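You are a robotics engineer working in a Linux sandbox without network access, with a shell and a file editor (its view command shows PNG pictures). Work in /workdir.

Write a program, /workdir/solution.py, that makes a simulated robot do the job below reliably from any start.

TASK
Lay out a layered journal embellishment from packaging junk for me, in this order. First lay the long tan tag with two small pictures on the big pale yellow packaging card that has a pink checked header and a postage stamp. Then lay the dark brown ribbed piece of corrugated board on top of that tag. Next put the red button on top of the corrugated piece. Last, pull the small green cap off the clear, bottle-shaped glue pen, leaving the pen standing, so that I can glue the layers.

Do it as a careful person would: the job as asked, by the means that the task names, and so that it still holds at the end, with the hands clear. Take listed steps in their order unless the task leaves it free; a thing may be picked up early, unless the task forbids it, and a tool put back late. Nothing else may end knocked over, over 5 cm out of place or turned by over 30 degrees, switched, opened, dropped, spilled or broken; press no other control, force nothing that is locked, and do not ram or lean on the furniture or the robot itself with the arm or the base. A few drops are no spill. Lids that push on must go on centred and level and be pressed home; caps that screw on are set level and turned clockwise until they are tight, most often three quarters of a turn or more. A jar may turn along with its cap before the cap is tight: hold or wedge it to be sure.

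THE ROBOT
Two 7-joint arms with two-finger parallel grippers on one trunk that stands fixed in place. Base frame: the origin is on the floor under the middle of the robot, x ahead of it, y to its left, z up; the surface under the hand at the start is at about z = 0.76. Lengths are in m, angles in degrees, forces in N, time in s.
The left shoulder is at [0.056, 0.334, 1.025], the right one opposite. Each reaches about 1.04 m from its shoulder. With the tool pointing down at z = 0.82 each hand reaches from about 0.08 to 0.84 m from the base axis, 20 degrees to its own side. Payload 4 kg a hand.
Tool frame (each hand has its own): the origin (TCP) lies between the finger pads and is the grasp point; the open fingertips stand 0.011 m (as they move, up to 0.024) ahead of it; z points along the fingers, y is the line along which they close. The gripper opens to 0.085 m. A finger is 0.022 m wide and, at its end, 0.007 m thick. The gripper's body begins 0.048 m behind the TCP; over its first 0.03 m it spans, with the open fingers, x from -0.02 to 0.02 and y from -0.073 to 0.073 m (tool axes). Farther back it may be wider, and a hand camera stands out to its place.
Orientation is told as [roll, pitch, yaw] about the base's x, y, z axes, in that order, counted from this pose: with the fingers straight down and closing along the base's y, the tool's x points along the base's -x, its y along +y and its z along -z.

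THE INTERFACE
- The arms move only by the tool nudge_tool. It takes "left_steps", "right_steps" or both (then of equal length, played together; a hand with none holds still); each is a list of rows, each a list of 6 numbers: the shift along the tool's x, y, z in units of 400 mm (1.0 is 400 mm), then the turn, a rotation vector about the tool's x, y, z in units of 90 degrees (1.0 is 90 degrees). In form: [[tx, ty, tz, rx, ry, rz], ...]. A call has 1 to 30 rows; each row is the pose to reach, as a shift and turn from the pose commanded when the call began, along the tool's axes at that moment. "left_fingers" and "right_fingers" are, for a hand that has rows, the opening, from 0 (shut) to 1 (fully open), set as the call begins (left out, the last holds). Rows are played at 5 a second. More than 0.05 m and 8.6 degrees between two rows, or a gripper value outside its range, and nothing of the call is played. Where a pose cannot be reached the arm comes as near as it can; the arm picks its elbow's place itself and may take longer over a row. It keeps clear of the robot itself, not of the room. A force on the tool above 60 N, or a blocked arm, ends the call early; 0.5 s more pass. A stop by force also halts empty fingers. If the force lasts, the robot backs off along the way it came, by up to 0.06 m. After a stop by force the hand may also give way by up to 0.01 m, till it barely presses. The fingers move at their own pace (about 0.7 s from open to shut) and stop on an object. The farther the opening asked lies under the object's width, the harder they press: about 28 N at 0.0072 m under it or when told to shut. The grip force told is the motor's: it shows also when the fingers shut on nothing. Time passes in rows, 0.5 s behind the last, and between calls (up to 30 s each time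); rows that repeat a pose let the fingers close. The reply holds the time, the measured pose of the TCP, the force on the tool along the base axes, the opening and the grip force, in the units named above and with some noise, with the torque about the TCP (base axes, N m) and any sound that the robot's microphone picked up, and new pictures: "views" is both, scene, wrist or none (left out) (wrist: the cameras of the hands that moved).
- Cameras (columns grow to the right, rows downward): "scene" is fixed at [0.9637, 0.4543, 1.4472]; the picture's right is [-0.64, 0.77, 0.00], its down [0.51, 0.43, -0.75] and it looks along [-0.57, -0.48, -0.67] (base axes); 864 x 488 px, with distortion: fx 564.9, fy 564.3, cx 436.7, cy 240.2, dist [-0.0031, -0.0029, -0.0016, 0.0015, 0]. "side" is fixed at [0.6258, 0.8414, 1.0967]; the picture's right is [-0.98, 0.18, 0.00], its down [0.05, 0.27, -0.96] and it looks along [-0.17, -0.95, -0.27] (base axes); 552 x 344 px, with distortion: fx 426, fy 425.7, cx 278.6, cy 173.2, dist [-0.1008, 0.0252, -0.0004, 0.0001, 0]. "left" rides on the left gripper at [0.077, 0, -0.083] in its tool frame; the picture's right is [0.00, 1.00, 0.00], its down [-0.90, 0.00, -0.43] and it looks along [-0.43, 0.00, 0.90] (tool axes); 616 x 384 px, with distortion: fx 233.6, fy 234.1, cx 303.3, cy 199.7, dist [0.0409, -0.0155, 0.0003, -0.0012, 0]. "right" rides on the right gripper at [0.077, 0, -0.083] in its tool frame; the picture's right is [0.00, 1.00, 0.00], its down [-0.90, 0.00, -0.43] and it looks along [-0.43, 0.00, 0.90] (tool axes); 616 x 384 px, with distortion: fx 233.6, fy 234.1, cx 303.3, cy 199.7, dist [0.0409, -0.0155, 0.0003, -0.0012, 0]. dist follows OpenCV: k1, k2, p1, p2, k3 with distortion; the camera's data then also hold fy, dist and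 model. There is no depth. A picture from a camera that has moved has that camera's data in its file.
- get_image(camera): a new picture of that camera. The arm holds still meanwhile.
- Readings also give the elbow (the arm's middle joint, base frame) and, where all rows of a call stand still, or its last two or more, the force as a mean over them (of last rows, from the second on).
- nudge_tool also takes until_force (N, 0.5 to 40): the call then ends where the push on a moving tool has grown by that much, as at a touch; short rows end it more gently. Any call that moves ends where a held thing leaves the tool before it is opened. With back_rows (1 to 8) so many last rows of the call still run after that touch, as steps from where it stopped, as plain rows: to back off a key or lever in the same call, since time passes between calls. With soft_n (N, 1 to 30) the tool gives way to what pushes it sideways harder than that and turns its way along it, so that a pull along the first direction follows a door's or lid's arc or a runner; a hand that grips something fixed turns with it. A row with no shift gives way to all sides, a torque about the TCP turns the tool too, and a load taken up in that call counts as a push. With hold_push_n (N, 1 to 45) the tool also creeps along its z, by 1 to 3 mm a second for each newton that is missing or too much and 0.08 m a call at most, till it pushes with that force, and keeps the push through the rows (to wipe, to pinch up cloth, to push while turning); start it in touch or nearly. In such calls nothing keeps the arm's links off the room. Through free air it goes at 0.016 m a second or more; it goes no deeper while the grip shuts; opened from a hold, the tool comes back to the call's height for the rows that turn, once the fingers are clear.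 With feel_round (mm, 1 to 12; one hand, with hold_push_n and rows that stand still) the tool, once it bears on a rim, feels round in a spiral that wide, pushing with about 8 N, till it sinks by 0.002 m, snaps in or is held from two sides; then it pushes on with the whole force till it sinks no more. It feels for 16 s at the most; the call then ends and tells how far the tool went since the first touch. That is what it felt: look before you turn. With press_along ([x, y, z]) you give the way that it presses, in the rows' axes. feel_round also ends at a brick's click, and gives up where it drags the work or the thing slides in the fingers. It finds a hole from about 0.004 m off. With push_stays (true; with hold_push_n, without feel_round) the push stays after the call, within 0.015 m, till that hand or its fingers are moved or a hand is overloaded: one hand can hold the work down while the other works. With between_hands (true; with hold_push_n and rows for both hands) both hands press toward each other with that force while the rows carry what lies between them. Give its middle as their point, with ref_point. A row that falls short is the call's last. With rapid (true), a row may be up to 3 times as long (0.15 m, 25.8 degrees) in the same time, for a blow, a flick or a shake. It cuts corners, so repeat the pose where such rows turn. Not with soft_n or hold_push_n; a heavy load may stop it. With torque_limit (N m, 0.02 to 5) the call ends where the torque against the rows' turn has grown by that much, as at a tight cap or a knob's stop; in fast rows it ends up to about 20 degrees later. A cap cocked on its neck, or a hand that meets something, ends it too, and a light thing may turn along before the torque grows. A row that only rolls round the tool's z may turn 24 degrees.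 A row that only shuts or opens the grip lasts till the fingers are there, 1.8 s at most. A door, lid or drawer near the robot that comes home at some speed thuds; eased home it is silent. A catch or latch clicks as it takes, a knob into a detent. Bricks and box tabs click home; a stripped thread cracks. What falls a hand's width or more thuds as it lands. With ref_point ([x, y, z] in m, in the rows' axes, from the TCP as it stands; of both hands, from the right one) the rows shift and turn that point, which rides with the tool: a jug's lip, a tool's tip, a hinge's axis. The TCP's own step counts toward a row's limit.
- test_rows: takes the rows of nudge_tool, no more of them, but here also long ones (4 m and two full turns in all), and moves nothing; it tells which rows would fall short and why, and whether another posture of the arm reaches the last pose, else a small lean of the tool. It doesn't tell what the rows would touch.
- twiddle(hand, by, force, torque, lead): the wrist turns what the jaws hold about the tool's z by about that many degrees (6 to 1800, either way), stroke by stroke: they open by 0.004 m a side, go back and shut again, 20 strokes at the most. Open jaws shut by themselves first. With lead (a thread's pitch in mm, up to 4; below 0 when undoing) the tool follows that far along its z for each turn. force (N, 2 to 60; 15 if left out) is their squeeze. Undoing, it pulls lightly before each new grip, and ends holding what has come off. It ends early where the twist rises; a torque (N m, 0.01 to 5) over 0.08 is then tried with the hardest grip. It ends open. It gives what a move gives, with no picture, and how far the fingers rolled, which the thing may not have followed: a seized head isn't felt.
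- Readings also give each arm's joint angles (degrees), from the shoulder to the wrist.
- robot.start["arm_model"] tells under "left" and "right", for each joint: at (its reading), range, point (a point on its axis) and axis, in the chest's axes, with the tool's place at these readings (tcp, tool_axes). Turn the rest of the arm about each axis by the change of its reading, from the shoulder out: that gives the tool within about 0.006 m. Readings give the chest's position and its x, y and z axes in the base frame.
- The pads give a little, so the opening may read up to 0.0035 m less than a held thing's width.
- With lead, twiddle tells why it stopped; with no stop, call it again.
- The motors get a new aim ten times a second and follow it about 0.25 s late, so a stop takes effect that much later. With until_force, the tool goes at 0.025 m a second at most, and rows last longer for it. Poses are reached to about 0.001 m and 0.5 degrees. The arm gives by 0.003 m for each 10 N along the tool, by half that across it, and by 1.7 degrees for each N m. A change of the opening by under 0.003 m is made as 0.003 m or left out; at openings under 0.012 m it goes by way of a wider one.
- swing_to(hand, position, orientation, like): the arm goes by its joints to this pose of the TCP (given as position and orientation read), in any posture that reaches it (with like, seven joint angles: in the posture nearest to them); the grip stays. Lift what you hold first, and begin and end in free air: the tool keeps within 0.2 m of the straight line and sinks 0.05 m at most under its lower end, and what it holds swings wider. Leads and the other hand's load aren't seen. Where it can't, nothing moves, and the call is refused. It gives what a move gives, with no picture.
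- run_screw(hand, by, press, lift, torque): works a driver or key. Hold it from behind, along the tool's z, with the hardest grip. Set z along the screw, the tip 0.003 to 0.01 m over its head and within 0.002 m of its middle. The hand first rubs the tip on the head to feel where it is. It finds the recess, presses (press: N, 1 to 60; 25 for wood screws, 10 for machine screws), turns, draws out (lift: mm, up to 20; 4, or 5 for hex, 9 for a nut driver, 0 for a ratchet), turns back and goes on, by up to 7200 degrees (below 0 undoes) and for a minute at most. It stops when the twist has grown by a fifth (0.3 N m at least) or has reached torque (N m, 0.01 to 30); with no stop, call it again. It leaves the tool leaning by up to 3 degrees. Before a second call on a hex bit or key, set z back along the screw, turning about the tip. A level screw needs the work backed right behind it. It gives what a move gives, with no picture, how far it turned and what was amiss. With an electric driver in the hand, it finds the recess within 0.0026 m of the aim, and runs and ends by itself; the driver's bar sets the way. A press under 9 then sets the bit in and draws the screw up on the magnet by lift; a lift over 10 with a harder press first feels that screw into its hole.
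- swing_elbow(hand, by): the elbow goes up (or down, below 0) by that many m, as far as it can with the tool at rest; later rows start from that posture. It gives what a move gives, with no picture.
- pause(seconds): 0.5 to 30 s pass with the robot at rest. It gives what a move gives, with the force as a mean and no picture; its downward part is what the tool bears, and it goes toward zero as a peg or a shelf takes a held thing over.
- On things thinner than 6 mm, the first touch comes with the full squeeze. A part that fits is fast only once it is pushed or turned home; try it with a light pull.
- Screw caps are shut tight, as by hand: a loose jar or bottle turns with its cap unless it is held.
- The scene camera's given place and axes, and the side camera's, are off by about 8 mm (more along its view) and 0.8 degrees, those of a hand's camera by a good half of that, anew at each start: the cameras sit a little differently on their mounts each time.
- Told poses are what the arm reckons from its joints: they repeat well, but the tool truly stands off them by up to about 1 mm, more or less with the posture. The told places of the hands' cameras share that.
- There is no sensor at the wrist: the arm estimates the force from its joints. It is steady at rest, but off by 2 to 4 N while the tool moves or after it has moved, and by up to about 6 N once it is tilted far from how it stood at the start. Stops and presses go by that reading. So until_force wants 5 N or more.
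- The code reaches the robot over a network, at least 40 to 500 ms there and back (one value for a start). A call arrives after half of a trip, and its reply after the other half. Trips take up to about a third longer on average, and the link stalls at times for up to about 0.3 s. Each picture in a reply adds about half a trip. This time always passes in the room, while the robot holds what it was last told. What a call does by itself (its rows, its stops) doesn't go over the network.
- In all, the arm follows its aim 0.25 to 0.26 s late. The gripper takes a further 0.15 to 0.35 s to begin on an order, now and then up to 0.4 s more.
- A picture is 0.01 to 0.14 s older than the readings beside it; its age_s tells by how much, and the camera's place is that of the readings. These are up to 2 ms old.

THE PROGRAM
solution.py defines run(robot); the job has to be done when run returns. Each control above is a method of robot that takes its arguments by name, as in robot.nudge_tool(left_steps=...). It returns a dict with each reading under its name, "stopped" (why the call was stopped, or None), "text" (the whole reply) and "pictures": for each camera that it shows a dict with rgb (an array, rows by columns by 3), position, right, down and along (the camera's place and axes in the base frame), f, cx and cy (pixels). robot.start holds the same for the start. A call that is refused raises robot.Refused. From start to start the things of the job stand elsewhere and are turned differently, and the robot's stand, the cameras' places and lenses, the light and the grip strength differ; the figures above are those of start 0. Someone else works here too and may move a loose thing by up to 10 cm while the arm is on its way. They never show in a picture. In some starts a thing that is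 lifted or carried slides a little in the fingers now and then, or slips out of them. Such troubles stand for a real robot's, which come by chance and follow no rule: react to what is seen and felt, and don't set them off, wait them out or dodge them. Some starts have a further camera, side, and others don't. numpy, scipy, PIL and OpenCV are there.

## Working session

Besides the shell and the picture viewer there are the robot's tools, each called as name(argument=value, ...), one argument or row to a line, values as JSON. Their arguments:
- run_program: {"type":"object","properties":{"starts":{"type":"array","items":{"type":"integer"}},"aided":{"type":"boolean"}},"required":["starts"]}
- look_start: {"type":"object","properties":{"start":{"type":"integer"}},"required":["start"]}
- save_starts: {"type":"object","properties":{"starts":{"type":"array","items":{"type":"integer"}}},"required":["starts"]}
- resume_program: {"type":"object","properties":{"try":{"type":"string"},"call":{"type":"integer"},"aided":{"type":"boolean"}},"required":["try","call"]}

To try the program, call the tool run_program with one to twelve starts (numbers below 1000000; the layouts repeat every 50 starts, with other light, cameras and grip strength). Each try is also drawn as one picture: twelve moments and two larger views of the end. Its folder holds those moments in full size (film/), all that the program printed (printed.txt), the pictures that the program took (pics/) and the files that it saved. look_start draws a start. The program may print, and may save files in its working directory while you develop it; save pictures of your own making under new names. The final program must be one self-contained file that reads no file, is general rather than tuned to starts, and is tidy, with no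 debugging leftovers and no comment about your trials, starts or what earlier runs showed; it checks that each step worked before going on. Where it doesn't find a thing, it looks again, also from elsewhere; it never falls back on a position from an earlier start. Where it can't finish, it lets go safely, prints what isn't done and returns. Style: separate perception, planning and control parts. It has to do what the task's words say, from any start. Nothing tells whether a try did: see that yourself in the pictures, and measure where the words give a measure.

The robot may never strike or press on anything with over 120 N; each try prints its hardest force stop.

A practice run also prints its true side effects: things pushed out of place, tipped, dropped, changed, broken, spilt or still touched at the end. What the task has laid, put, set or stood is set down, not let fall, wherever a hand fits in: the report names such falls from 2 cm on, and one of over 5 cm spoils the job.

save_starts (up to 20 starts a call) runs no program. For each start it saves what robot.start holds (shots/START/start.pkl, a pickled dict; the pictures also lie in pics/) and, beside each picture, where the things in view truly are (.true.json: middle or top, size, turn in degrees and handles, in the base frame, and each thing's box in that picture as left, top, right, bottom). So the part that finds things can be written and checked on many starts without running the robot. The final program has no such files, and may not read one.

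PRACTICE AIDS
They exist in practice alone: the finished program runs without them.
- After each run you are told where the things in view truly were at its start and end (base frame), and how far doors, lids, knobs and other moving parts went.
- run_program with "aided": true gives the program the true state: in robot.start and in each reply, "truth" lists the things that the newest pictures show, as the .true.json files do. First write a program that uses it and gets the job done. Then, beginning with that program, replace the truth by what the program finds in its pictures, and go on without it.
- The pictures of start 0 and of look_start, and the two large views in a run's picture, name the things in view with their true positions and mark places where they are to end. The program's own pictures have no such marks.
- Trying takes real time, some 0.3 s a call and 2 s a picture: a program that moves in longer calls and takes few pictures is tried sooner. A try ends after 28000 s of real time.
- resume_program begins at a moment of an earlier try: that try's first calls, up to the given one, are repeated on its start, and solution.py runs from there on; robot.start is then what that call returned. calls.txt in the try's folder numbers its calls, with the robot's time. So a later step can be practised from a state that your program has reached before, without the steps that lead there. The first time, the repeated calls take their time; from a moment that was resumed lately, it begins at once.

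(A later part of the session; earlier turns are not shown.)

```bash
cd /workdir; cat src/f_job.py
```

```text
# ======================================================================================================================
# The job
# ======================================================================================================================

# Places over the table for the left hand's camera (x, y, yaw, height); the right hand's are their mirror images.
NEAR_LOOKOUTS = [(0.52, 0.25, 90, 0.32), (0.53, 0.06, 130, 0.24), (0.42, 0.16, 180, 0.31), (0.5, 0.14, 240, 0.17)]
FAR_LOOKOUTS = [(0.7, 0.14, 170, 0.31), (0.76, 0.02, 100, 0.33), (0.64, -0.02, 100, 0.33), (0.66, 0.3, 120, 0.33),
                (0.45, 0.4, 190, 0.3)]
TRIES = 7  # of each step
FAULTS = (Trouble, ArithmeticError, ValueError, cv2.error)  # the others come of pictures that show too little
HOVER, CARRY = 0.03, 0.018  # the fingertips' height over the table before they come down, and while they carry


class Job:
    def __init__(self, robot):
        self.link = Link(robot)
        self.arms = {side: Arm(self.link, side) for side in SIGN}
        self.left, self.right = self.arms["left"], self.arms["right"]
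        self.edge = self.map = self.cap = self.standing_pen = None
        self.places, self.pinches = {}, Counter()

    # ---- Looking ----

    def free_arm(self, side):
        """This side's arm, once the other is out of its way."""
        self.arms["left" if side == "right" else "right"].park()
        return self.arms[side]

    def views_from(self, side, lookouts):
        arm, sign = self.free_arm(side), SIGN[side]
        for x, y, yaw, height in lookouts:
            arm.travel(look_pose(side, (x, sign * y), sign * yaw, height), FULL_OPENING)
            yield arm.look()

    def survey(self):
        """Finds how the hands' cameras sit, where the table ends and what lies on it."""
        views = []
        for side in ("right", "left"):
            arm, own = self.arms[side], []
            arm.park()
            for lookouts in (NEAR_LOOKOUTS, FAR_LOOKOUTS):
                own += self.views_from(side, lookouts)
                arm.mount, agreeing = fit_mount(own, (0.5, 0.15 * SIGN[side]))
                if agreeing > 80:
                    break
            views += [view.remounted(arm.mount) for view in own]
        self.edge = find_table_edge(views)
        if self.edge is None:
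            raise Trouble("the table's edge was not found")
        views += self.views_from("left", FAR_LOOKOUTS[:3])
        self.map = TableMap(self.edge)
        for view in sorted(views, key=lambda view: -view.position[2]):
            self.map.update(view)
        for shape in (TAG, CARD, PIECE, BUTTON):
            self.places[shape.name] = find_flat(views, shape, self.edge)
        self.cap = find_cap(views)

    def lower_layers(self, shape):
        """The (shape, place) pairs of the layers that the thing could come to lie on."""
        return [(layer, self.places[layer.name]) for layer in LOWER_LAYERS[shape.name] if self.places[layer.name]]

    def spot(self, view, shape, reach, least_seen):
        """Finds the thing near its last known place; keeps and gives the new place, or gives None."""
        place = find_flat([view], shape, self.edge, self.places[shape.name].centre, reach, least_seen)
        if place:
            under = [layer.thickness for layer, where in self.lower_layers(shape) if beyond(layer, where, place.centre) < 0]
            place = self.places[shape.name] = place._replace(centre=at_height(place.centre, TABLE + sum(under)))
        return place

    def glance(self, arm, shape):
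        return self.spot(arm.look(), shape, 0.05, 0.4)

    def look_over(self, shape, side):
        """Looks at the thing's last known place from above; gives its new place or None."""
        known = self.places[shape.name]
        arm = self.free_arm(side or nearest_side(known.centre))
        for turn, height in ((0, 0.24), (50, 0.33), (-50, 0.33)):
            arm.travel(look_pose(arm.side, known.centre, easiest_yaw(arm.side, known.centre) + turn, height), FULL_OPENING)
            view = arm.look()
            self.map.update(view)
            if self.spot(view, shape, 0.03, 0.75) or self.spot(view, shape, 0.14, 0.75):
                return self.places[shape.name]
        return None

    def locate(self, shape, side=None):
        """Looks for the thing where it was last seen, and then all over the table."""
        place = self.places[shape.name] and self.look_over(shape, side)
        for lookouts, looker in product((NEAR_LOOKOUTS, FAR_LOOKOUTS), SIGN):
            if not place:
                self.places[shape.name] = find_flat(self.views_from(looker, lookouts), shape, self.edge)
                place = self.places[shape.name] and self.look_over(shape, side)
        if not place:
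            raise Trouble(f"the {shape.name} was not found")
        return place

    def gap_at(self, *shapes):
        return self.map.clearance([(shape, self.places[shape.name]) for shape in shapes])

    def hover(self, arm, shape, pose_for, opening):
        """Brings the fingers over the thing and looks once more, since it may have been moved meanwhile."""
        for _ in range(3):
            before = self.places[shape.name]
            arm.travel(shifted(pose_for(before), HOVER * UP), FULL_OPENING)
            place = self.glance(arm, shape)
            if not place:
                break
            if level_distance(place.centre, before.centre) < 0.008:
                arm.set_fingers(opening)
                return place
        raise Trouble(f"the {shape.name} is no longer where it was")

    # ---- The tag ----

    def push_tag(self, stroke):
        arm = self.free_arm(stroke.side)
        planned = self.places[TAG.name]
        tag = self.hover(arm, TAG, lambda place: stroke_poses(stroke, place)[0], stroke.opening)
        if level_distance(tag.centre, planned.centre) > 0.008 or abs(wrap(tag.angle - planned.angle, 0, 180)) > 6:
            return
        poses = stroke_poses(stroke, tag)
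        above = arm.touch_down(poses[0])
        if above > 0.003:
            raise Trouble("something is under the fingers")
        stopped = arm.play([shifted(pose, (above - 0.001) * UP) for pose in poses[1:]])
        end = stroke.course[-1]
        arm.move(shifted(arm.pose, 0.003 * UP - 0.002 * heading(end[2])), shifted(arm.pose, HOVER * UP), step=0.015)
        self.map.take_away(TAG, tag)
        self.places[TAG.name] = Place(at_height(end, TABLE), tag.angle + end[2] - stroke.course[0, 2])
        if stopped:
            raise Trouble(f"the push was stopped: {stopped}")

    def bring_tag_to_edge(self):
        stroke, movable = None, [BUTTON, PIECE]
        for _ in range(16):
            tag = self.locate(TAG)
            if ready_to_grip(tag, self.edge):
                return
            stroke = plan_push(tag, self.edge, self.gap_at(TAG), stroke)
            if stroke:
                self.push_tag(stroke)
            else:
                self.clear_the_way(tag, movable)
        raise Trouble("the tag did not get to the table's edge")

    def clear_the_way(self, tag, movable):
        """Takes the nearest of these other layers away from the tag, and off the list."""
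        distances = [level_distance(self.locate(shape).centre, tag.centre) for shape in movable]
        if min(distances, default=1) > 0.2:
            raise Trouble("no way was found to slide the tag")
        self.set_aside(movable.pop(np.argmin(distances)), np.array([self.edge + 0.12, max(0.1, tag.centre[1] + 0.25)]))

    def grip_tag(self):
        """Takes the overhanging end between the fingers and lifts the tag; gives how deep it is held."""
        arm, tag = self.free_arm("right"), self.places[TAG.name]
        direction, depth = wrap(tag.angle, 0, 180), min(DEEPEST_GRIP, overhang_depth(tag, self.edge))
        far_end = at_height(tag.centre, TABLE + TAG.thickness) + TAG_HALF_LENGTH * heading(direction)
        pose = raised_tag_pose(far_end, direction, depth, 0)
        beside = shifted(pose, 0.05 * heading(90))
        arm.park()
        arm.swing(SIDEWAYS, SIDEWAYS_JOINTS)
        arm.move(shifted(beside, 0.05 * UP), beside, step=0.025, opening=0.032)
        arm.move(pose, step=0.008)
        arm.set_fingers(0.016)
        arm.play([raised_tag_pose(far_end, direction, depth, slope) for slope in np.linspace(2, TAG_SLOPE, 10)])
        arm.set_fingers(0.0)
        if not arm.holds(thickest=0.005):
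            raise Trouble("the fingers shut on nothing")
        arm.rise(0.016, 0.005)
        return depth

    def carry_tag(self, depth):
        """Takes the tag over the card while the left hand watches both; gives the landing that the hand is to aim for."""
        arm, watcher = self.right, self.left
        watcher.travel(look_pose("left", self.places[CARD.name].centre + (0.0, 0.07, 0), 180, 0.28), FULL_OPENING)
        for short in (0.17, 0.0):
            view = watcher.look()
            self.spot(view, CARD, 0.12, 0.4)
            far_end, direction = tag_landing(self.places[CARD.name])
            self.places[TAG.name] = Place(far_end - (TAG_HALF_LENGTH + short) * heading(direction), direction)
            if not short:
                far_end = far_end - find_tag_slide(view, *held_end(arm.pose, depth), TAG_SLOPE + TAG_DROOP, self.edge)
            arm.move(shifted(raised_tag_pose(far_end, direction, depth), 0.016 * UP - short * heading(direction)), step=0.02)
        return far_end, direction

    def put_tag(self, far_end, direction, depth):
        arm = self.right
        arm.move(shifted(raised_tag_pose(far_end, direction, depth), 0.002 * UP), step=0.004)
        arm.set_fingers(0.02)
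        arm.play(tag_lowering_poses(far_end, direction, depth, 0.02))
        arm.move(shifted(arm.pose, -0.035 * heading(direction)), step=0.003)
        arm.move(shifted(arm.pose, 0.08 * UP - 0.05 * heading(direction)))

    def lay_tag(self):
        card, tag = self.locate(CARD, "left"), self.locate(TAG)
        if not lies_on(TAG, tag.centre, card, AMPLE) and not inward_stroke(tag, card):
            self.bring_tag_to_edge()
            depth = self.grip_tag()
            self.put_tag(*self.carry_tag(depth), depth)
            tag, card = self.locate(TAG, "left"), self.glance(self.left, CARD) or self.places[CARD.name]
        if not lies_on(TAG, tag.centre, card) and inward_stroke(tag, card):
            self.push_tag(inward_stroke(tag, card))
            tag, card = self.locate(TAG, "left"), self.glance(self.left, CARD) or card
        if not lies_on(TAG, tag.centre, card, AMPLE):
            raise Trouble("the tag did not end on the card")

    # ---- The piece and the button ----

    def pick(self, arm, shape, pose_for=None):
        """Pinches the thing and lifts it a little; gives how far its middle is ahead of the fingers' in the hand's yaw.

        The hand comes from above, unless `pose_for` gives another pose for the thing's place.
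        """
        pinch, layers = PINCHES[shape.name], self.lower_layers(shape)
        gap_at, tried = self.gap_at(shape, *(layer for layer, _ in layers)), self.pinches[shape.name]
        self.pinches[shape.name] += 1
        pose_for = pose_for or (lambda place: pinch_pose(arm.side, shape, place, self.edge, gap_at, layers, tried))
        place = self.hover(arm, shape, pose_for, pinch.opening)
        pose = pose_for(place)
        above = arm.touch_down(pose, feeling_depth(place.centre))
        if above > 0.004:
            raise Trouble("something is under the fingers")
        arm.move(shifted(pose, (above + tip_length(pinch.width) - tip_length(pinch.opening) - 0.0007) * UP))
        narrowing = pinch.taper * place.local(pose.position)[0]
        arm.set_fingers(pinch.squeeze - narrowing)
        if not arm.holds(pinch.width - narrowing - 0.004, pinch.width - narrowing + 0.008):
            raise Trouble(f"the fingers did not get hold of the {shape.name}")
        arm.rise(CARRY, 0.006)
        return (place.centre - backed_off(pose, -tip_length(pinch.opening)).position) @ heading(pose.angles[2])

    def carry(self, arm, shape, goal):
        """Takes the held thing, low over the table, to above the goal."""
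        try:
            arm.move(Pose(at_height(goal.position, TABLE + CARRY + tip_length(arm.opening)), goal.angles), step=0.025)
        finally:
            self.places[shape.name] = Place(at_height(arm.pose.position, TABLE), 0.0)
        if not arm.holds():
            raise Trouble(f"the {shape.name} slipped out")

    def put(self, arm, shape, target, goal):
        """Sets the held thing down at the target, which the hand does in the pose `goal`."""
        self.carry(arm, shape, goal)
        arm.touch_down(goal, 0.0, 0.003)
        if not arm.holds():
            arm.rise(0.005)
        arm.set_fingers(arm.opening + 0.011)
        arm.rise(HOVER, 0.008)
        self.places[shape.name] = Place(target, 0.0)

    def set_aside(self, shape, near):
        place = self.locate(shape)
        sides = [side for side in ("right", "left") if reaches_upright(side, place.centre)]
        arm = self.free_arm(nearest_side(place.centre) if len(sides) != 1 else sides[0])
        spot = free_spot(self.edge, self.gap_at(shape), near, 0.035 + np.abs(shape.outline).max(), SIGN)
        self.pick(arm, shape)
        self.put(arm, shape, spot, tips_pose(arm.side, spot, arm.pose.angles[2], arm.opening))
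        self.locate(shape, arm.side)

    def is_laid(self, shape, support):
        """Whether the thing lies on the middle of the support; after several pinches, well on it will do."""
        factor = AMPLE if self.pinches[shape.name] > 3 else 1.0
        return lies_on(shape, self.places[shape.name].centre, self.places[support.name], factor)

    def stack(self, shape, support):
        """Lays the thing on the middle of the support, with the fingers closing across the support."""
        place = self.locate(shape)
        if place.centre[1] < -0.16 or place.centre[1] < 0 and not reaches_upright("left", place.centre):
            self.set_aside(shape, np.array([self.edge + 0.15, 0.0]))
        base = self.locate(support, "left")
        if self.is_laid(shape, support):
            return
        arm, yaw = self.left, wrap(base.angle, easiest_yaw("left", base.centre), 180)
        ahead = self.pick(arm, shape)
        if level_distance(arm.pose.position, base.centre) > 0.12:
            self.carry(arm, shape, tips_pose("left", base.centre + 0.16 * heading(yaw), yaw, arm.opening))
        top = base.centre + support.thickness * UP
        self.put(arm, shape, top, tips_pose("left", top - ahead * heading(yaw), yaw, arm.opening))
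        self.locate(shape, "left")
        self.locate(support, "left")
        if not self.is_laid(shape, support):
            raise Trouble(f"the {shape.name} did not end on the middle of the {support.name}")

    # ---- The pen ----

    def locate_cap(self):
        views = []
        if self.cap is not None:
            lookouts = [(*(self.cap[:2] + offset), 100, 0.33) for offset in ((-0.19, -0.06), (-0.06, 0.02))]
            views += self.views_from("left", lookouts)
        for side in ("left", "right", None):
            self.cap = find_cap(views)
            if self.cap is not None:
                return self.cap
            if side:
                views += self.views_from(side, FAR_LOOKOUTS[1:4] + NEAR_LOOKOUTS[:2])
        raise Trouble("the glue pen's cap was not found")

    def sight_cap(self):
        """Finds the cap anew from where the two hands are; gives the left hand's view."""
        view = self.left.look()
        cap = find_cap([view, self.right.look()])
        if cap is None or np.linalg.norm(cap - self.cap) > 0.015:
            raise Trouble("the glue pen is no longer where it was")
        self.cap = cap
        return view

    def hold_pen(self):
        """Takes the pen's body in the left hand, with the right one waiting near the cap."""
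        holder, puller = self.left, self.right
        cap = self.locate_cap()
        self.free_arm("left").travel(backed_off(pen_hold_pose(cap), 0.08, 0.09), 0.062)
        holder.move(backed_off(pen_hold_pose(cap), 0.06), step=0.02)
        puller.travel(backed_off(cap_grip_pose(cap), 0.09), 0.04)
        self.standing_pen = self.sight_cap()
        hold = pen_hold_pose(self.cap)
        holder.move(backed_off(hold, 0.04), hold, step=0.008)
        puller.move(backed_off(cap_grip_pose(self.cap), 0.04), step=0.02)
        self.sight_cap()
        holder.set_fingers(0.027)
        if not holder.holds(0.026, 0.04):
            raise Trouble("the fingers did not get hold of the pen")

    def pull_cap(self):
        """The holding arm springs back as the cap comes off, so meanwhile it keeps the pen just clear of the papers."""
        self.hold_pen()
        holder, puller, standing = self.left, self.right, self.left.pose
        try:
            holder.rise(0.006, 0.002)
            self.sight_cap()
            puller.move(cap_grip_pose(self.cap), step=0.006)
            puller.set_fingers(0.004)
            if not (puller.holds(0.008, 0.017) and holder.holds()):
                raise Trouble("the fingers did not get hold of the cap")
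            grip = puller.pose
            puller.play([shifted(grip, rise * UP) for rise in (*np.arange(0.003, 0.02, 0.003), 0.026, 0.034)])
            if shows_green_at(holder.look(), self.cap):
                raise Trouble("the cap stayed on the pen")
        finally:
            self.cap = self.cap - (holder.pose.position - standing.position)
            holder.play(between(holder.pose, standing, 0.0015))

    def release_pen(self):
        holder, before, self.standing_pen = self.left, self.standing_pen, None
        holder.set_fingers(0.062)
        holder.move(backed_off(holder.pose, 0.04), step=0.008)
        holder.move(before.hand, step=0.02)
        if likeness(before, holder.look(), self.cap - 0.085 * UP, self.cap - 0.015 * UP) < 0.5:
            print("The glue pen may not be standing as it did.")

    # ---- The cap ----

    def lower_cap(self):
        """Stands the cap that was pulled off on the nearest bare part of the table."""
        arm = self.right
        spot = free_spot(self.edge, self.gap_at(), self.cap, 0.04, ["right"])
        rest = shifted(cap_grip_pose(self.cap), spot + 0.008 * UP - self.cap)
        self.places[CAP.name] = Place(at_height((spot + self.cap) / 2, TABLE), 0.0)
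        if not arm.holds():
            raise Trouble("the cap slipped out")
        arm.move(shifted(arm.pose, 0.06 * heading(bearing(spot - self.cap))), shifted(rest, 0.03 * UP), step=0.025)
        self.places[CAP.name] = Upright(spot, 0.0)
        arm.touch_down(rest, 0.007, 0.004)
        arm.set_fingers(0.03)
        arm.move(backed_off(arm.pose, 0.04, 0.03), step=0.01)

    def fetch_cap(self, cap, spot):
        """Brings the cap out from beside the pen, each time from another direction in case something is in the way."""
        directions = fetching_directions(cap, self.cap)
        if not directions:
            raise Trouble("the cap lies too near the glue pen")
        direction = directions[self.pinches[CAP.name] % len(directions)]
        arm = self.free_arm("left" if direction < 0 else "right")
        self.pick(arm, CAP, lambda place: fetching_pose(arm.side, place, direction))
        held = self.places[CAP.name].centre
        self.put(arm, CAP, spot, shifted(arm.pose, spot - held - CARRY * UP))

    def turn_cap(self, cap, spot):
        arm = self.free_arm("right" if reaches_upright("right", cap.centre) else "left")
        self.pick(arm, CAP)
        yaw = arm.pose.angles[2] + RIGHTING_DIRECTION - self.places[CAP.name].angle
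        self.put(arm, CAP, spot, tips_pose(arm.side, spot, yaw, arm.opening))

    def right_cap(self):
        arm = self.free_arm("right")
        self.pick(arm, CAP, lambda place: righting_pose(place, RIGHTING_SLOPES[0]))
        poses = [righting_pose(self.places[CAP.name], slope) for slope in np.linspace(*RIGHTING_SLOPES, 6)]
        arm.move(*(shifted(pose, CARRY * UP) for pose in poses[1:]))
        arm.touch_down(poses[-1])
        arm.set_fingers(0.03)
        arm.move(backed_off(arm.pose, 0.04), backed_off(arm.pose, 0.04, 0.08), step=0.01)
        arm.park()

    def put_cap_down(self):
        """Leaves the cap standing on the table, also if it has fallen on the way."""
        if self.standing_pen:
            self.lower_cap()
            self.release_pen()
        for _ in range(6):
            self.locate(CAP, "left")
            cap = self.locate(CAP, "left")  # now from straight above
            if isinstance(cap, Upright):
                return
            spot = free_spot(self.edge, self.gap_at(CAP), np.array([self.edge + 0.17, 0.0]), 0.06, SIGN)
            if ready_to_right(cap, spot):
                self.right_cap()
            elif in_the_open(cap, self.cap):
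                self.turn_cap(cap, spot)
            else:
                self.fetch_cap(cap, spot)
        raise Trouble("the cap does not stand")

    # ---- The whole ----

    def finish(self):
        """Makes sure that the layers still lie as they were laid, and takes the hands away."""
        card = self.locate(CARD, "left")
        tag, piece, button = (self.glance(self.left, shape) for shape in (TAG, PIECE, BUTTON))
        if not (tag and lies_on(TAG, tag.centre, card, AMPLE)):
            self.lay_tag()
        if not (piece and self.is_laid(PIECE, TAG)):
            self.stack(PIECE, TAG)
        if not (button and self.is_laid(BUTTON, PIECE)):
            self.stack(BUTTON, PIECE)
        self.free_arm("left").park()

    def withdraw(self, arm):
        """Sets down what the hand holds, lets go and takes it away."""
        if arm is self.left and self.standing_pen:
            self.release_pen()
        elif arm.holds():
            low = Pose(at_height(arm.pose.position, TABLE + tip_length(arm.opening)), arm.pose.angles)
            arm.play(between(arm.pose, low, 0.003), until_force=5)
            arm.set_fingers(arm.opening + 0.015)
        if arm.pose.position[2] < ABOVE_ALL:
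            eased = shifted(arm.pose, 0.015 * UP)
            arm.play(between(arm.pose, eased, 0.005) + between(eased, backed_off(eased, 0.05), 0.01))
        arm.park()

    def attempt(self, step, *arguments):
        for left_over in reversed(range(TRIES)):
            try:
                return step(*arguments)
            except FAULTS as trouble:
                print(f"Trouble: {trouble}.")
                for arm in (self.right, self.left):
                    with suppress(Trouble):
                        self.withdraw(arm)
                if not left_over:
                    raise


def run(robot):
    job = Job(robot)
    steps = [("looking over the table", job.survey),
             ("laying the tag on the card", job.lay_tag),
             ("laying the corrugated piece on the tag", job.stack, PIECE, TAG),
             ("putting the red button on the piece", job.stack, BUTTON, PIECE),
             ("pulling the cap off the glue pen", job.pull_cap),
             ("setting the cap down", job.put_cap_down),
             ("checking the layers and clearing the hands", job.finish)]
    try:
        while steps:
            job.attempt(*steps[0][1:])
            print(f"Done: {steps.pop(0)[0]}.")
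    except FAULTS as trouble:
        print(f"Stopped: {trouble}. Not done: {'; '.join(step[0] for step in steps)}.")
```

```bash
cd /workdir; cat src/e_control.py; cat src/d_planning.py
```

```text
# ======================================================================================================================
# Control
# ======================================================================================================================

PARKING = {side: Pose(np.array([0.4, 0.44 * sign, 1.0]), np.array([0, 0, 120.0 * sign])) for side, sign in SIGN.items()}
PARKING_JOINTS = {side: [15 * sign, 20, 0, 95, 0, 65, 70] for side, sign in SIGN.items()}
ABOVE_ALL = 0.92  # from this height of the TCP on, the fingers clear the pen
SIDEWAYS, SIDEWAYS_JOINTS = Pose(np.array([0.33, -0.17, 0.93]), np.array([-70, 0, 45.0])), [70, 45, -17, 121, 55, 88, 95]


class Link:
    """The robot and its newest readings."""

    def __init__(self, robot):
        self.robot, self.readings = robot, robot.start

    def call(self, control, **arguments):
        """Runs a control that moves; gives the reason why it stopped early, if it did."""
        try:
            self.readings = getattr(self.robot, control)(**arguments)
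        except self.robot.Refused as refusal:
            raise Trouble(f"{control} was refused: {refusal}") from None
        return self.readings["stopped"]


def between(start, goal, step):
    """Poses from one to the other, near enough to each other to be played as rows."""
    shift, turn = goal.position - start.position, goal.angles - start.angles
    rows = int(max(1, np.ceil(np.linalg.norm(shift) / step), np.ceil(np.abs(turn).sum() / 8)))
    return [Pose(start.position + shift * k / rows, start.angles + turn * k / rows) for k in range(1, rows + 1)]


class Arm:
    """One arm with its gripper and camera."""

    def __init__(self, link, side):
        self.link, self.side = link, side
        self.mount, self.asked_opening = np.zeros(6), FULL_OPENING
        self.yaw_guide = 0.0  # near the true yaw, to tell in which turn the told one is meant

    def reading(self, name):
        return self.link.readings[f"{self.side}_{name}"]

    @property
    def pose(self):
        roll, pitch, yaw = self.reading("orientation")
        return Pose(np.array(self.reading("position"), float), np.array([roll, pitch, wrap(yaw, self.yaw_guide)]))

    @property
    def opening(self):
        return float(self.reading("grip_width"))

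    def holds(self, thinnest=0.0003, thickest=FULL_OPENING):
        """Whether something that thick keeps the fingers apart. The grip force alone won't tell, as it lapses at times."""
        held_open = self.opening > self.asked_opening + 0.002 or not self.asked_opening
        return thinnest < self.opening < thickest and (held_open or self.reading("gripper_force") > 4)

    def is_at(self, goal, within=0.004):
        turn = Rotation.from_matrix(tool_axes(self.pose.angles).T @ tool_axes(goal.angles))
        return np.linalg.norm(self.pose.position - goal.position) < within and turn.magnitude() < np.radians(2.5)

    def look(self):
        picture = self.link.robot.get_image(camera=self.side)["pictures"][self.side]
        return View(picture, self.pose, self.opening, self.mount)

    def play(self, poses, opening=None, **options):
        """Goes through the poses; gives the reason why it stopped early, if it did."""
        if opening is not None:
            self.asked_opening = min(opening, FULL_OPENING)
            options[f"{self.side}_fingers"] = self.asked_opening / FULL_OPENING
        while poses:
            start = self.pose
            poses = between(start, poses[0], 0.045) + poses[1:]
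            axes, part, poses = tool_axes(start.angles), poses[:20], poses[20:]
            rows = [np.r_[axes.T @ (pose.position - start.position) / 0.4,
                          Rotation.from_matrix(axes.T @ tool_axes(pose.angles)).as_rotvec(degrees=True) / 90].tolist()
                    for pose in part]
            self.yaw_guide = (start.angles[2] + part[-1].angles[2]) / 2
            stopped = self.link.call("nudge_tool", **{f"{self.side}_steps": rows}, **options)
            if stopped:
                return stopped
        return None

    def move(self, *goals, step=0.04, opening=None):
        """Goes through the goals in straight lines and makes sure that it has come to the last."""
        poses = [self.pose]
        for goal in goals:
            poses += between(poses[-1], goal, step)
        stopped = self.play(poses[1:], opening)
        if not stopped and not self.is_at(goals[-1]):
            stopped = self.play(between(self.pose, goals[-1], step))
        if stopped or not self.is_at(goals[-1]):
            raise Trouble(f"the {self.side} hand fell short: {stopped or 'out of reach'}")

    def travel(self, goal, opening=None):
        """Goes up, across and down; a hand that is above everything on the table sinks as it goes across."""
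        start = self.pose
        top = max(goal.position[2], min(start.position[2], ABOVE_ALL))
        self.move(shifted(start, max(0.0, top - start.position[2]) * UP), Pose(at_height(goal.position, top), goal.angles),
                  goal, opening=opening)

    def rise(self, distance, step=0.02):
        self.move(shifted(self.pose, distance * UP), step=step)

    def set_fingers(self, opening):
        self.play([self.pose] * 2, opening)

    def swing(self, goal, joints):
        """Goes through free air to the goal, in the posture nearest to these joint angles."""
        self.yaw_guide = goal.angles[2]
        orientation = [float(wrap(angle)) for angle in goal.angles]
        stopped = self.link.call("swing_to", hand=self.side, position=goal.position.tolist(), orientation=orientation, like=joints)
        if stopped or not self.is_at(goal, 0.01):
            raise Trouble(f"the {self.side} hand fell short: {stopped or 'out of reach'}")

    def park(self):
        """Takes the hand out of the way and the arm back to a posture with room in all its joints."""
        if self.is_at(PARKING[self.side], 0.01):
            return
        start = self.pose
        if start.position[2] < 0.97:
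            inward = min(0.0, 0.5 - start.position[0]) * heading(0)
            top = shifted(start, max(0.0, ABOVE_ALL - start.position[2]) * UP)
            clear = Pose(at_height(start.position + inward, 0.97), start.angles)
            self.play(between(start, top, 0.04) + between(top, clear, 0.04))
        self.swing(PARKING[self.side], PARKING_JOINTS[self.side])

    def touch_down(self, goal, deeper=0.005, slack=0.002):
        """Comes down gently till the hand bears on something, `deeper` than the goal at most; gives its height over it."""
        stopped = self.play(between(self.pose, shifted(goal, 0.008 * UP), 0.005), until_force=10)
        if stopped:
            raise Trouble(f"the {self.side} hand did not get down: {stopped}")
        last = np.inf
        for _ in range(5):
            stopped = self.play(between(self.pose, shifted(goal, -deeper * UP), 0.002), until_force=5)
            if stopped and "force" not in stopped:
                raise Trouble(f"the {self.side} hand was stopped: {stopped}")
            above = self.pose.position[2] - goal.position[2]
            if above < slack or last - above < 0.0007:  # a stop higher up may be a false one: it counts once it repeats
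                return above
            last = above
        return last


# ======================================================================================================================
# Planning
# ======================================================================================================================

SIGN = {"left": 1, "right": -1}
WRIST_LENGTH, LONGEST_REACH, SHORTEST_REACH = 0.31, 0.72, 0.27  # the reaches are from shoulder to wrist
WIDEST_TURN = 150  # of the hand about the vertical, either way from the middle of the last joint's range


def shoulder(side):
    return np.array([0.056, 0.334 * SIGN[side], 1.025])


def in_reach(side, pose):
    wrist = pose.position - WRIST_LENGTH * tool_axes(pose.angles)[:, 2]
    return SHORTEST_REACH < np.linalg.norm(wrist - shoulder(side)) < LONGEST_REACH


def easiest_yaw(side, points):
    """The yaw at which the last joint is in the middle of its range: the camera is on the far side of the hand."""
    away = np.asarray(points)[..., :2] - shoulder(side)[:2]
    return np.degrees(np.arctan2(away[..., 1], away[..., 0])) + 180 * SIGN[side]


def downward_pose(side, target, yaw, tool_point):
    """Puts a point of the tool frame on the target, leaning only as the reach demands and best with both fingers level."""
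    easiest = easiest_yaw(side, target)
    yaw = np.clip(wrap(yaw, easiest), easiest - WIDEST_TURN, easiest + WIDEST_TURN)
    pitch, roll, _ = heading(yaw - easiest)
    for lean in [(0, k * np.sign(pitch)) for k in range(13)] + [(k * roll, k * pitch) for k in range(32)]:
        angles = np.array([*lean, yaw])
        pose = Pose(target - tool_axes(angles) @ tool_point, angles)
        if in_reach(side, pose):
            return pose
    raise Trouble(f"the {side} hand cannot reach {np.round(target, 2)}")


def tips_pose(side, target, yaw, opening):
    return downward_pose(side, target, yaw, UP * tip_length(opening))


def look_pose(side, target, yaw, height):
    """Has the target in the part of the picture that the fingers leave free, from a camera that high over it."""
    return downward_pose(side, at_height(target, TABLE), yaw, CAMERA_ON_TOOL + height * np.array([-0.14, 0, 1]))


def reaches_upright(side, points):
    distance = np.linalg.norm(np.asarray(points)[..., :2] - shoulder(side)[:2], axis=-1)
    return (distance > SHORTEST_REACH + 0.01) & (distance < LONGEST_REACH - 0.01)


def nearest_side(point):
    return "left" if point[1] > 0.05 else "right"


# ---- Sliding the tag: it is too thin to pinch off the table, so it is pushed till one end stands over the edge. ----

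# `course` holds the tag's x, y and the direction of the push, step by step; `to_follow` counts the strokes after this.
Stroke = namedtuple("Stroke", "side course lead opening to_follow")
# The side pushed, how far the fingers' middle is behind the tag's, their opening, the turn per metre and the most steps.
Push = namedtuple("Push", "quarter_turns lead opening bend steps")

PUSHES = [Push(turns, TAG_HALF_WIDTH + FINGER_WIDTH / 2, 0.066, bend, steps)
          for turns in (1, 3) for bend, steps in ((0, 30), (-380, 30), (380, 30), (-750, 20), (750, 20))]
END_PUSH = Push(0, TAG_HALF_LENGTH + FINGER_WIDTH / 2, 0.044, 0, 16)
PUSHES += [END_PUSH, END_PUSH._replace(quarter_turns=2)]
# Where there is no room beside the tag the fingers press on its face, which it follows only in part.
DRAGS = [Push(turns, 0.0, 0.066, 0, 7) for turns in (1, 3)] + [Push(turns, -0.05, 0.026, 0, 7) for turns in (0, 2)]
# The room kept round the tag, how far in from the table's edge the fingers stay, and the pushes to choose from.
Care = namedtuple("Care", "margin outermost pushes")
CARES = [Care(0.018, 0.008, PUSHES), Care(0.008, 0.0, PUSHES), Care(0.008, 0.004, PUSHES + DRAGS)]
PUSH_STEP, RUN_UP = 0.006, 0.006
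FREE_STRIP = 0.255  # along the table's edge; farther in, the fingers would drag papers that hardly show
GRIP_OFFSET, DEEPEST_GRIP, SHALLOWEST_GRIP = 0.012, 0.02, 0.014  # aside of the tag's axis, and in from its end


def level(angles):
    return np.stack([np.cos(np.radians(angles)), np.sin(np.radians(angles))], -1)


def overhang_depth(tag, edge):
    """How far the lower finger can go in under the tag's near end before it meets the table's edge."""
    angle = np.radians(wrap(tag.angle, 0, 180))
    beyond = edge - 0.002 - tag.centre[0] + (GRIP_OFFSET - FINGER_WIDTH / 2) * abs(np.sin(angle))
    return TAG_HALF_LENGTH + beyond / max(np.cos(angle), 0.1)


def ready_to_grip(tag, edge):
    """The right hand comes from beyond the edge and at a slant, which keeps its wrist clear of the trunk."""
    direction = wrap(tag.angle, 0, 180)
    end = tag.centre - TAG_HALF_LENGTH * heading(direction)
    return -60 < direction < -41 and end[0] > 0.267 and -0.33 < tag.centre[1] < -0.11 \
        and overhang_depth(tag, edge) > SHALLOWEST_GRIP


def at_the_edge(states, edge, _):
    """The tag's places that a push aims for: well inside what is ready to grip, and safe from tipping over the edge."""
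    inside, angle = states[..., 0] - edge, wrap(states[..., 2], 0, 180)
    return (np.abs(inside - 0.026) < 0.004) & (np.abs(angle + 49) < 3.5) & (np.abs(states[..., 1] + 0.22) < 0.085)


def on_the_way(states, edge, tag):
    """The places to make do with while the edge is too many strokes away: nearer to the open part of the table."""
    middle = np.array([edge + 0.13, -0.15])
    return np.linalg.norm(states[..., :2] - middle, axis=-1) < level_distance(tag.centre, middle) - 0.04


def courses(states, push):
    """Where the tag goes from each state (x, y, angle) under this push, step by step."""
    directions = states[:, 2:] + 90 * push.quarter_turns + push.bend * PUSH_STEP * np.arange(push.steps + 1)
    moves = np.cumsum(PUSH_STEP * level((directions[:, 1:] + directions[:, :-1]) / 2), axis=1)
    places = states[:, None, :2] + np.pad(moves, ((0, 0), (1, 0), (0, 0)))
    return np.concatenate([places, directions[..., None]], -1)


def tag_gap(course, push, gap_at):
    """The tag's distance from other things all along courses."""
    along, across = (level(course[..., 2] - 90 * push.quarter_turns + turn) for turn in (0, 90))
    spots = [(x, y) for x in np.linspace(-1, 1, 7) for y in (-1, 1)] + [(x, y) for x in (-1, 1) for y in (-0.33, 0.33)]
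    return np.minimum.reduce([gap_at(course[..., :2] + x * TAG_HALF_LENGTH * along + y * TAG_HALF_WIDTH * across)
                              for x, y in spots])


def possible_steps(course, push, edge, gap_at, care):
    """For each hand, a mask of the steps through which it can follow the courses."""
    ahead, aside = level(course[..., 2]), level(course[..., 2] + 90) * (push.opening + FINGER_THICKNESS) / 2
    hand, gap = course[..., :2] - push.lead * ahead, tag_gap(course, push, gap_at)
    free = gap > np.minimum(care.margin, gap[:, :1] - 0.002)
    free &= course[..., 0] > np.minimum(edge + 0.021, course[:, :1, 0] - 1e-4)
    for back in (0, RUN_UP + 0.008):
        fingers = np.array([hand + aside, hand - aside]) - back * ahead
        outer, inner = fingers[..., 0].min(axis=0) - edge, fingers[..., 0].max(axis=0) - edge
        free &= gap_at(fingers).min(axis=0) > care.margin / 2 + 0.008
        free &= (outer > care.outermost) & (inner > 0.004) & (inner < FREE_STRIP + 0.012 * (push in DRAGS))
    for side in ("right", "left"):
        easiest = easiest_yaw(side, hand)
        middle = course[:, push.steps // 3, 2:]
        yaw = course[..., 2] - middle + wrap(middle, easiest[:, :1], 180)
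        able = free & reaches_upright(side, hand) & (np.abs(yaw - easiest) < WIDEST_TURN)
        yield side, np.logical_and.accumulate(able & (SIGN[side] * hand[..., 1] > -0.16), axis=1)


def search_strokes(tag, edge, gap_at, care, most, aim):
    """The first of the fewest strokes that bring the tag past the other things to what is aimed for; or None."""
    states, costs, firsts = np.array([[*tag.centre[:2], tag.angle]]), np.zeros(1), None
    strokes, visited = [], np.zeros(0, int)
    for made in range(most):
        reached = []
        for push in care.pushes:
            course = courses(states, push)
            taken = np.zeros(course.shape[:2], bool)
            taken[:, 0] = True
            for side, able in possible_steps(course, push, edge, gap_at, care):
                rows, steps = np.nonzero(able & ~taken)
                taken |= able
                first = len(strokes) + np.arange(len(steps)) if firsts is None else firsts[rows]
                if firsts is None:
                    strokes += [Stroke(side, course[0, :step + 1], push.lead, push.opening, 0) for step in steps]
                cost = costs[rows] + 3 * abs(push.lead - 0.042) + 0.2 * (side == "left") + steps * PUSH_STEP * (2 + abs(push.bend) / 300)
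                reached.append((course[rows, steps] - (0, 0, 90 * push.quarter_turns), cost, first))
        states, costs, firsts = (np.concatenate(part) for part in zip(*reached))
        done = aim(states, edge, tag)
        if done.any():
            return strokes[firsts[done][np.argmin(costs[done])]]._replace(to_follow=made)
        order = np.argsort(costs)
        order = order[states[order, 0] > min(edge + 0.035, tag.centre[0])]
        cells = (np.round(states[order] % (9, 9, 180) / (0.012, 0.02, 8)) @ (100000, 100, 1)).astype(int)
        cells, unique = np.unique(cells, return_index=True)
        keep = order[unique[~np.isin(cells, visited)]]
        states, costs, firsts, visited = states[keep], costs[keep], firsts[keep], np.union1d(visited, cells)
    return None


def plan_push(tag, edge, gap_at, last):
    """The next stroke on the tag's way to the edge, or None; a plan once begun may use up some of its room."""
    choices = [(care, last.to_follow, at_the_edge) for care in CARES[:2] if last]
    choices += [(care, 5, at_the_edge) for care in CARES] + [(care, 3, on_the_way) for care in CARES[1:]]
    strokes = (search_strokes(tag, edge, gap_at, *choice) for choice in choices)
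    return next((stroke for stroke in strokes if stroke), None)


def inward_stroke(tag, card):
    """For a tag with only its far end on the card, a push along itself till the fingers are at the card; or None."""
    direction = wrap(tag.angle, card.angle, 180)
    middles, half = tag.centre + PUSH_STEP * np.arange(30)[:, None] * heading(direction), TAG_HALF_LENGTH * heading(direction)
    middles = middles[np.logical_and.accumulate(beyond(CARD, card, middles - half) > 0.004)]
    if len(middles) < 2 or beyond(CARD, card, tag.centre + half) > -0.003 or not lies_on(TAG, middles[-1], card, AMPLE):
        return None
    return Stroke("left", np.c_[middles[:, :2], np.full(len(middles), direction)], END_PUSH.lead, END_PUSH.opening, 0)


def stroke_poses(stroke, tag):
    """The hand's poses for a stroke, fitted to where the tag now is, with the fingertips at the table's height."""
    start = stroke.course[0]
    turn = wrap(tag.angle - start[2], 0, 90)
    middles = Place(at_height(tag.centre, TABLE), turn).carry(stroke.course[:, :2] - start[:2])
    directions = stroke.course[:, 2] + turn
    hands = [middles[0] - (stroke.lead + RUN_UP) * heading(directions[0])]
    hands += [middle - stroke.lead * heading(direction) for middle, direction in zip(middles, directions)]
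    halfway = directions[len(directions) // 2]
    yaws = np.r_[directions[0], directions] - halfway + wrap(halfway, easiest_yaw(stroke.side, hands[0]), 180)
    return [Pose(hand + UP * tip_length(stroke.opening), np.array([0, 0, yaw])) for hand, yaw in zip(hands, yaws)]


# ---- Holding the tag by its faces: the right hand points along it and a little down, one finger above the other. ----

TAG_SLOPE, TAG_DROOP, RELEASE_SLOPE = 20, 3, 40


def tag_grip_pose(end, direction, slope, depth):
    """The pose in which the fingers reach `depth` past the tag's near end, whose middle is at `end`."""
    angles = np.array([slope - 90, 0, direction + 90])
    along = tool_axes(angles)[:, 2]
    return Pose(end - GRIP_OFFSET * heading(direction + 90) + (depth - tip_length(0.002)) * along, angles)


def held_end(pose, depth):
    """The middle of the tag's near end and the direction of its far one, for a hand that holds it in this pose."""
    direction = pose.angles[2] - 90
    return pose.position - tag_grip_pose(np.zeros(3), direction, TAG_SLOPE, depth).position, direction


def near_end(far_end, direction, rise):
    """The middle of the tag's near end when that is `rise` higher than the far one."""
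    return far_end - np.sqrt((2 * TAG_HALF_LENGTH) ** 2 - rise ** 2) * heading(direction) + rise * UP


def raised_tag_pose(far_end, direction, depth, slope=TAG_SLOPE):
    rise = 2 * TAG_HALF_LENGTH * np.sin(np.radians(slope))
    return tag_grip_pose(near_end(far_end, direction, rise), direction, TAG_SLOPE, depth)


def tag_lowering_poses(far_end, direction, depth, opening):
    """With the far end at rest, the lower finger brings the near end down as far as the hand fits under it."""
    highest = 2 * TAG_HALF_LENGTH * np.sin(np.radians(TAG_SLOPE)) - opening / 2
    lowest = 0.002 + FINGER_THICKNESS * np.cos(np.radians(RELEASE_SLOPE)) + depth * np.sin(np.radians(RELEASE_SLOPE))
    poses = []
    for slope, rise in np.linspace((TAG_SLOPE, highest), (RELEASE_SLOPE, lowest), 12):
        pose = tag_grip_pose(near_end(far_end, direction, rise), direction, slope, depth)
        poses.append(shifted(pose, np.cross(tool_axes(pose.angles)[:, 2], heading(direction + 90)) * opening / 2))
    return poses


def tag_landing(card):
    """Where the tag's far end goes on the card, short of the stamp, and the direction from which it is laid."""
    direction = np.clip(wrap(card.angle, 0, 180), -25, 30)
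    return card.centre + (TAG_HALF_LENGTH - 0.004) * heading(direction) + CARD.thickness * UP, direction


# ---- Pinching the piece and the button from above. ----

# The opening to come down with, the thing's width between the fingers, the opening asked to hold it,
# how much narrower it gets per length along its x axis, and how far off its middle it may be taken.
Pinch = namedtuple("Pinch", "opening width squeeze taper offset")
PINCHES = {PIECE.name: Pinch(0.052, 0.037, 0.033, 0.32, 0.015), BUTTON.name: Pinch(0.034, 0.016, 0.009, 0, 0.0045),
           CAP.name: Pinch(0.029, 0.013, 0.004, 0, 0)}


def pinch_pose(side, shape, place, edge, gap_at, layers, tried):
    """The pinch with most room for the fingers: across a long thing, from any side round the button.

    The fingers must get as low as the thing's underside and no lower. So they keep clear of each of the layers, given
    as (shape, place), unless it bears the thing where they grip and at least one of them comes down on it.
    The pinch that is preferred changes with the number of those tried before.
    """
    pinch, easiest = PINCHES[shape.name], easiest_yaw(side, place.centre)
    yaws = easiest + np.arange(-90, 91, 10) if shape is BUTTON else wrap(place.angle, easiest, 180)
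    yaws, offsets = (grid.ravel() for grid in np.meshgrid(yaws, np.linspace(-pinch.offset, pinch.offset, 7)))
    middles = place.centre[:2] + offsets[:, None] * level(yaws)
    landing, gripping = (np.array([middles + x * FINGER_WIDTH / 2 * level(yaws) + y * span / 2 * level(yaws + 90)
                                   for x in (-1, 0, 1) for y in (-1, 1)])
                         for span in (pinch.opening + FINGER_THICKNESS, pinch.width))
    rooms = [gap_at(landing).min(axis=0), 0.016 + landing[..., 0].min(axis=0) - edge]
    for layer in layers:
        lands, grips = beyond(*layer, landing).min(axis=0), beyond(*layer, gripping)
        bears = grips.max(axis=0) if shape is PIECE else beyond(*layer, place.centre)
        rooms.append(0.015 + 2 * np.maximum(np.minimum(lands, grips.min(axis=0)), -np.maximum(lands, bears)))
    whim = np.sin(2.4 * tried)
    costs = 1e-4 * np.abs(yaws - easiest - 90 * whim) + 0.6 * np.abs(offsets - 0.01 * whim * (shape is PIECE))
    best = np.argmax(np.minimum(np.min(rooms, axis=0), 0.022) - costs)
    return tips_pose(side, at_height(middles[best], place.centre[2]), yaws[best], pinch.opening)


def feeling_depth(point):
    """How far under a point the fingers may feel for the ground. A press on the card rocks the papers under the pen."""
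    return 0.0 if point[2] > TABLE else 0.005


def free_spot(edge, gap_at, near, room, sides):
    """The bare place on the table nearest to `near` that has this much room and that these hands reach."""
    spots = np.stack(np.meshgrid(edge + np.arange(0.07, 0.25, 0.01), np.arange(-0.3, 0.4, 0.01)), -1).reshape(-1, 2)
    fit = np.logical_and.reduce([gap_at(spots) > room] + [reaches_upright(side, spots) for side in sides])
    if not fit.any():
        raise Trouble("the table has no free place")
    return at_height(spots[fit][np.argmin(np.linalg.norm(spots[fit] - near[:2], axis=1))], TABLE)


# How far a layer's middle may be from that of the one under it, along and across; and a factor that still has it well borne.
LEEWAYS, AMPLE = {TAG.name: (0.035, 0.025), PIECE.name: (0.022, 0.012), BUTTON.name: (0.015, 0.007)}, 1.6


def lies_on(shape, middle, support, factor=1.0):
    return bool(np.all(np.abs(support.local(middle)) < factor * np.array(LEEWAYS[shape.name])))


# ---- The pen: the left hand holds its body from the side and the right hand takes the cap from above the other side. ----

def slanted_pose(side, target, directions, slope, tool_point):
    """Puts a point of the tool frame on the target, camera up, pointing in the first direction that is in reach."""
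    for direction in directions:
        angles = np.array([0, 90 - slope, direction + 180 * SIGN[side]])
        pose = Pose(target - tool_axes(angles) @ tool_point, angles)
        if in_reach(side, pose):
            return pose
    raise Trouble(f"the {side} hand cannot reach {np.round(target, 2)}")


def pen_hold_pose(cap):
    return slanted_pose("left", cap - 0.047 * UP, (-60, -50, -40, -30), 20, 0.005 * UP)


def cap_grip_pose(cap):
    return slanted_pose("right", cap + 0.004 * UP, (55, 45, 35, 25), 45, 0.017 * UP)


def backed_off(pose, distance, rise=0.0):
    """The same pose, this far back along the tool and this much higher."""
    return shifted(pose, rise * UP - distance * tool_axes(pose.angles)[:, 2])


# ---- A fallen cap is brought into the open, turned to lie along the right hand, and tilted up onto its base. ----

HEEL = np.array([-FINGER_WIDTH / 2, 0, tip_length(PINCHES[CAP.name].opening)])  # the fingertips' corner away from the camera
RIGHTING_DIRECTION, RIGHTING_SLOPES = 88, (104, 22)


def in_the_open(cap, pen):
    return pen[0] - cap.centre[0] > 0.15


def fetching_directions(cap, pen):
    """The directions for a slanted pinch of the cap that have the pen ahead of the fingertips or well aside."""
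    offsets = {turn: Place(cap.centre, turn).local(pen) for turn in (-10, 20, -35, 45, -60, 70)}
    return [turn for turn, (ahead, aside) in offsets.items() if ahead > 0.027 or abs(aside) > 0.1]


def fetching_pose(side, cap, direction):
    return slanted_pose(side, cap.centre - 0.003 * heading(direction), [direction], 45, HEEL)


def ready_to_right(cap, spot):
    return level_distance(cap.centre, spot) < 0.04 and abs(wrap(cap.angle - RIGHTING_DIRECTION)) < 25


def righting_pose(cap, slope):
    """The hand round the lying cap with its heel just past the base, the fingers' lowest corner on the table."""
    if abs(wrap(cap.angle - RIGHTING_DIRECTION)) > 40:
        raise Trouble("the cap has turned away")
    heel = cap.centre - (CAP_HALF_LENGTH + 0.001) * heading(cap.angle)
    heel = heel + FINGER_WIDTH * max(0.0, -np.cos(np.radians(slope))) * UP
    return slanted_pose("right", heel, [cap.angle], slope, HEEL)
```

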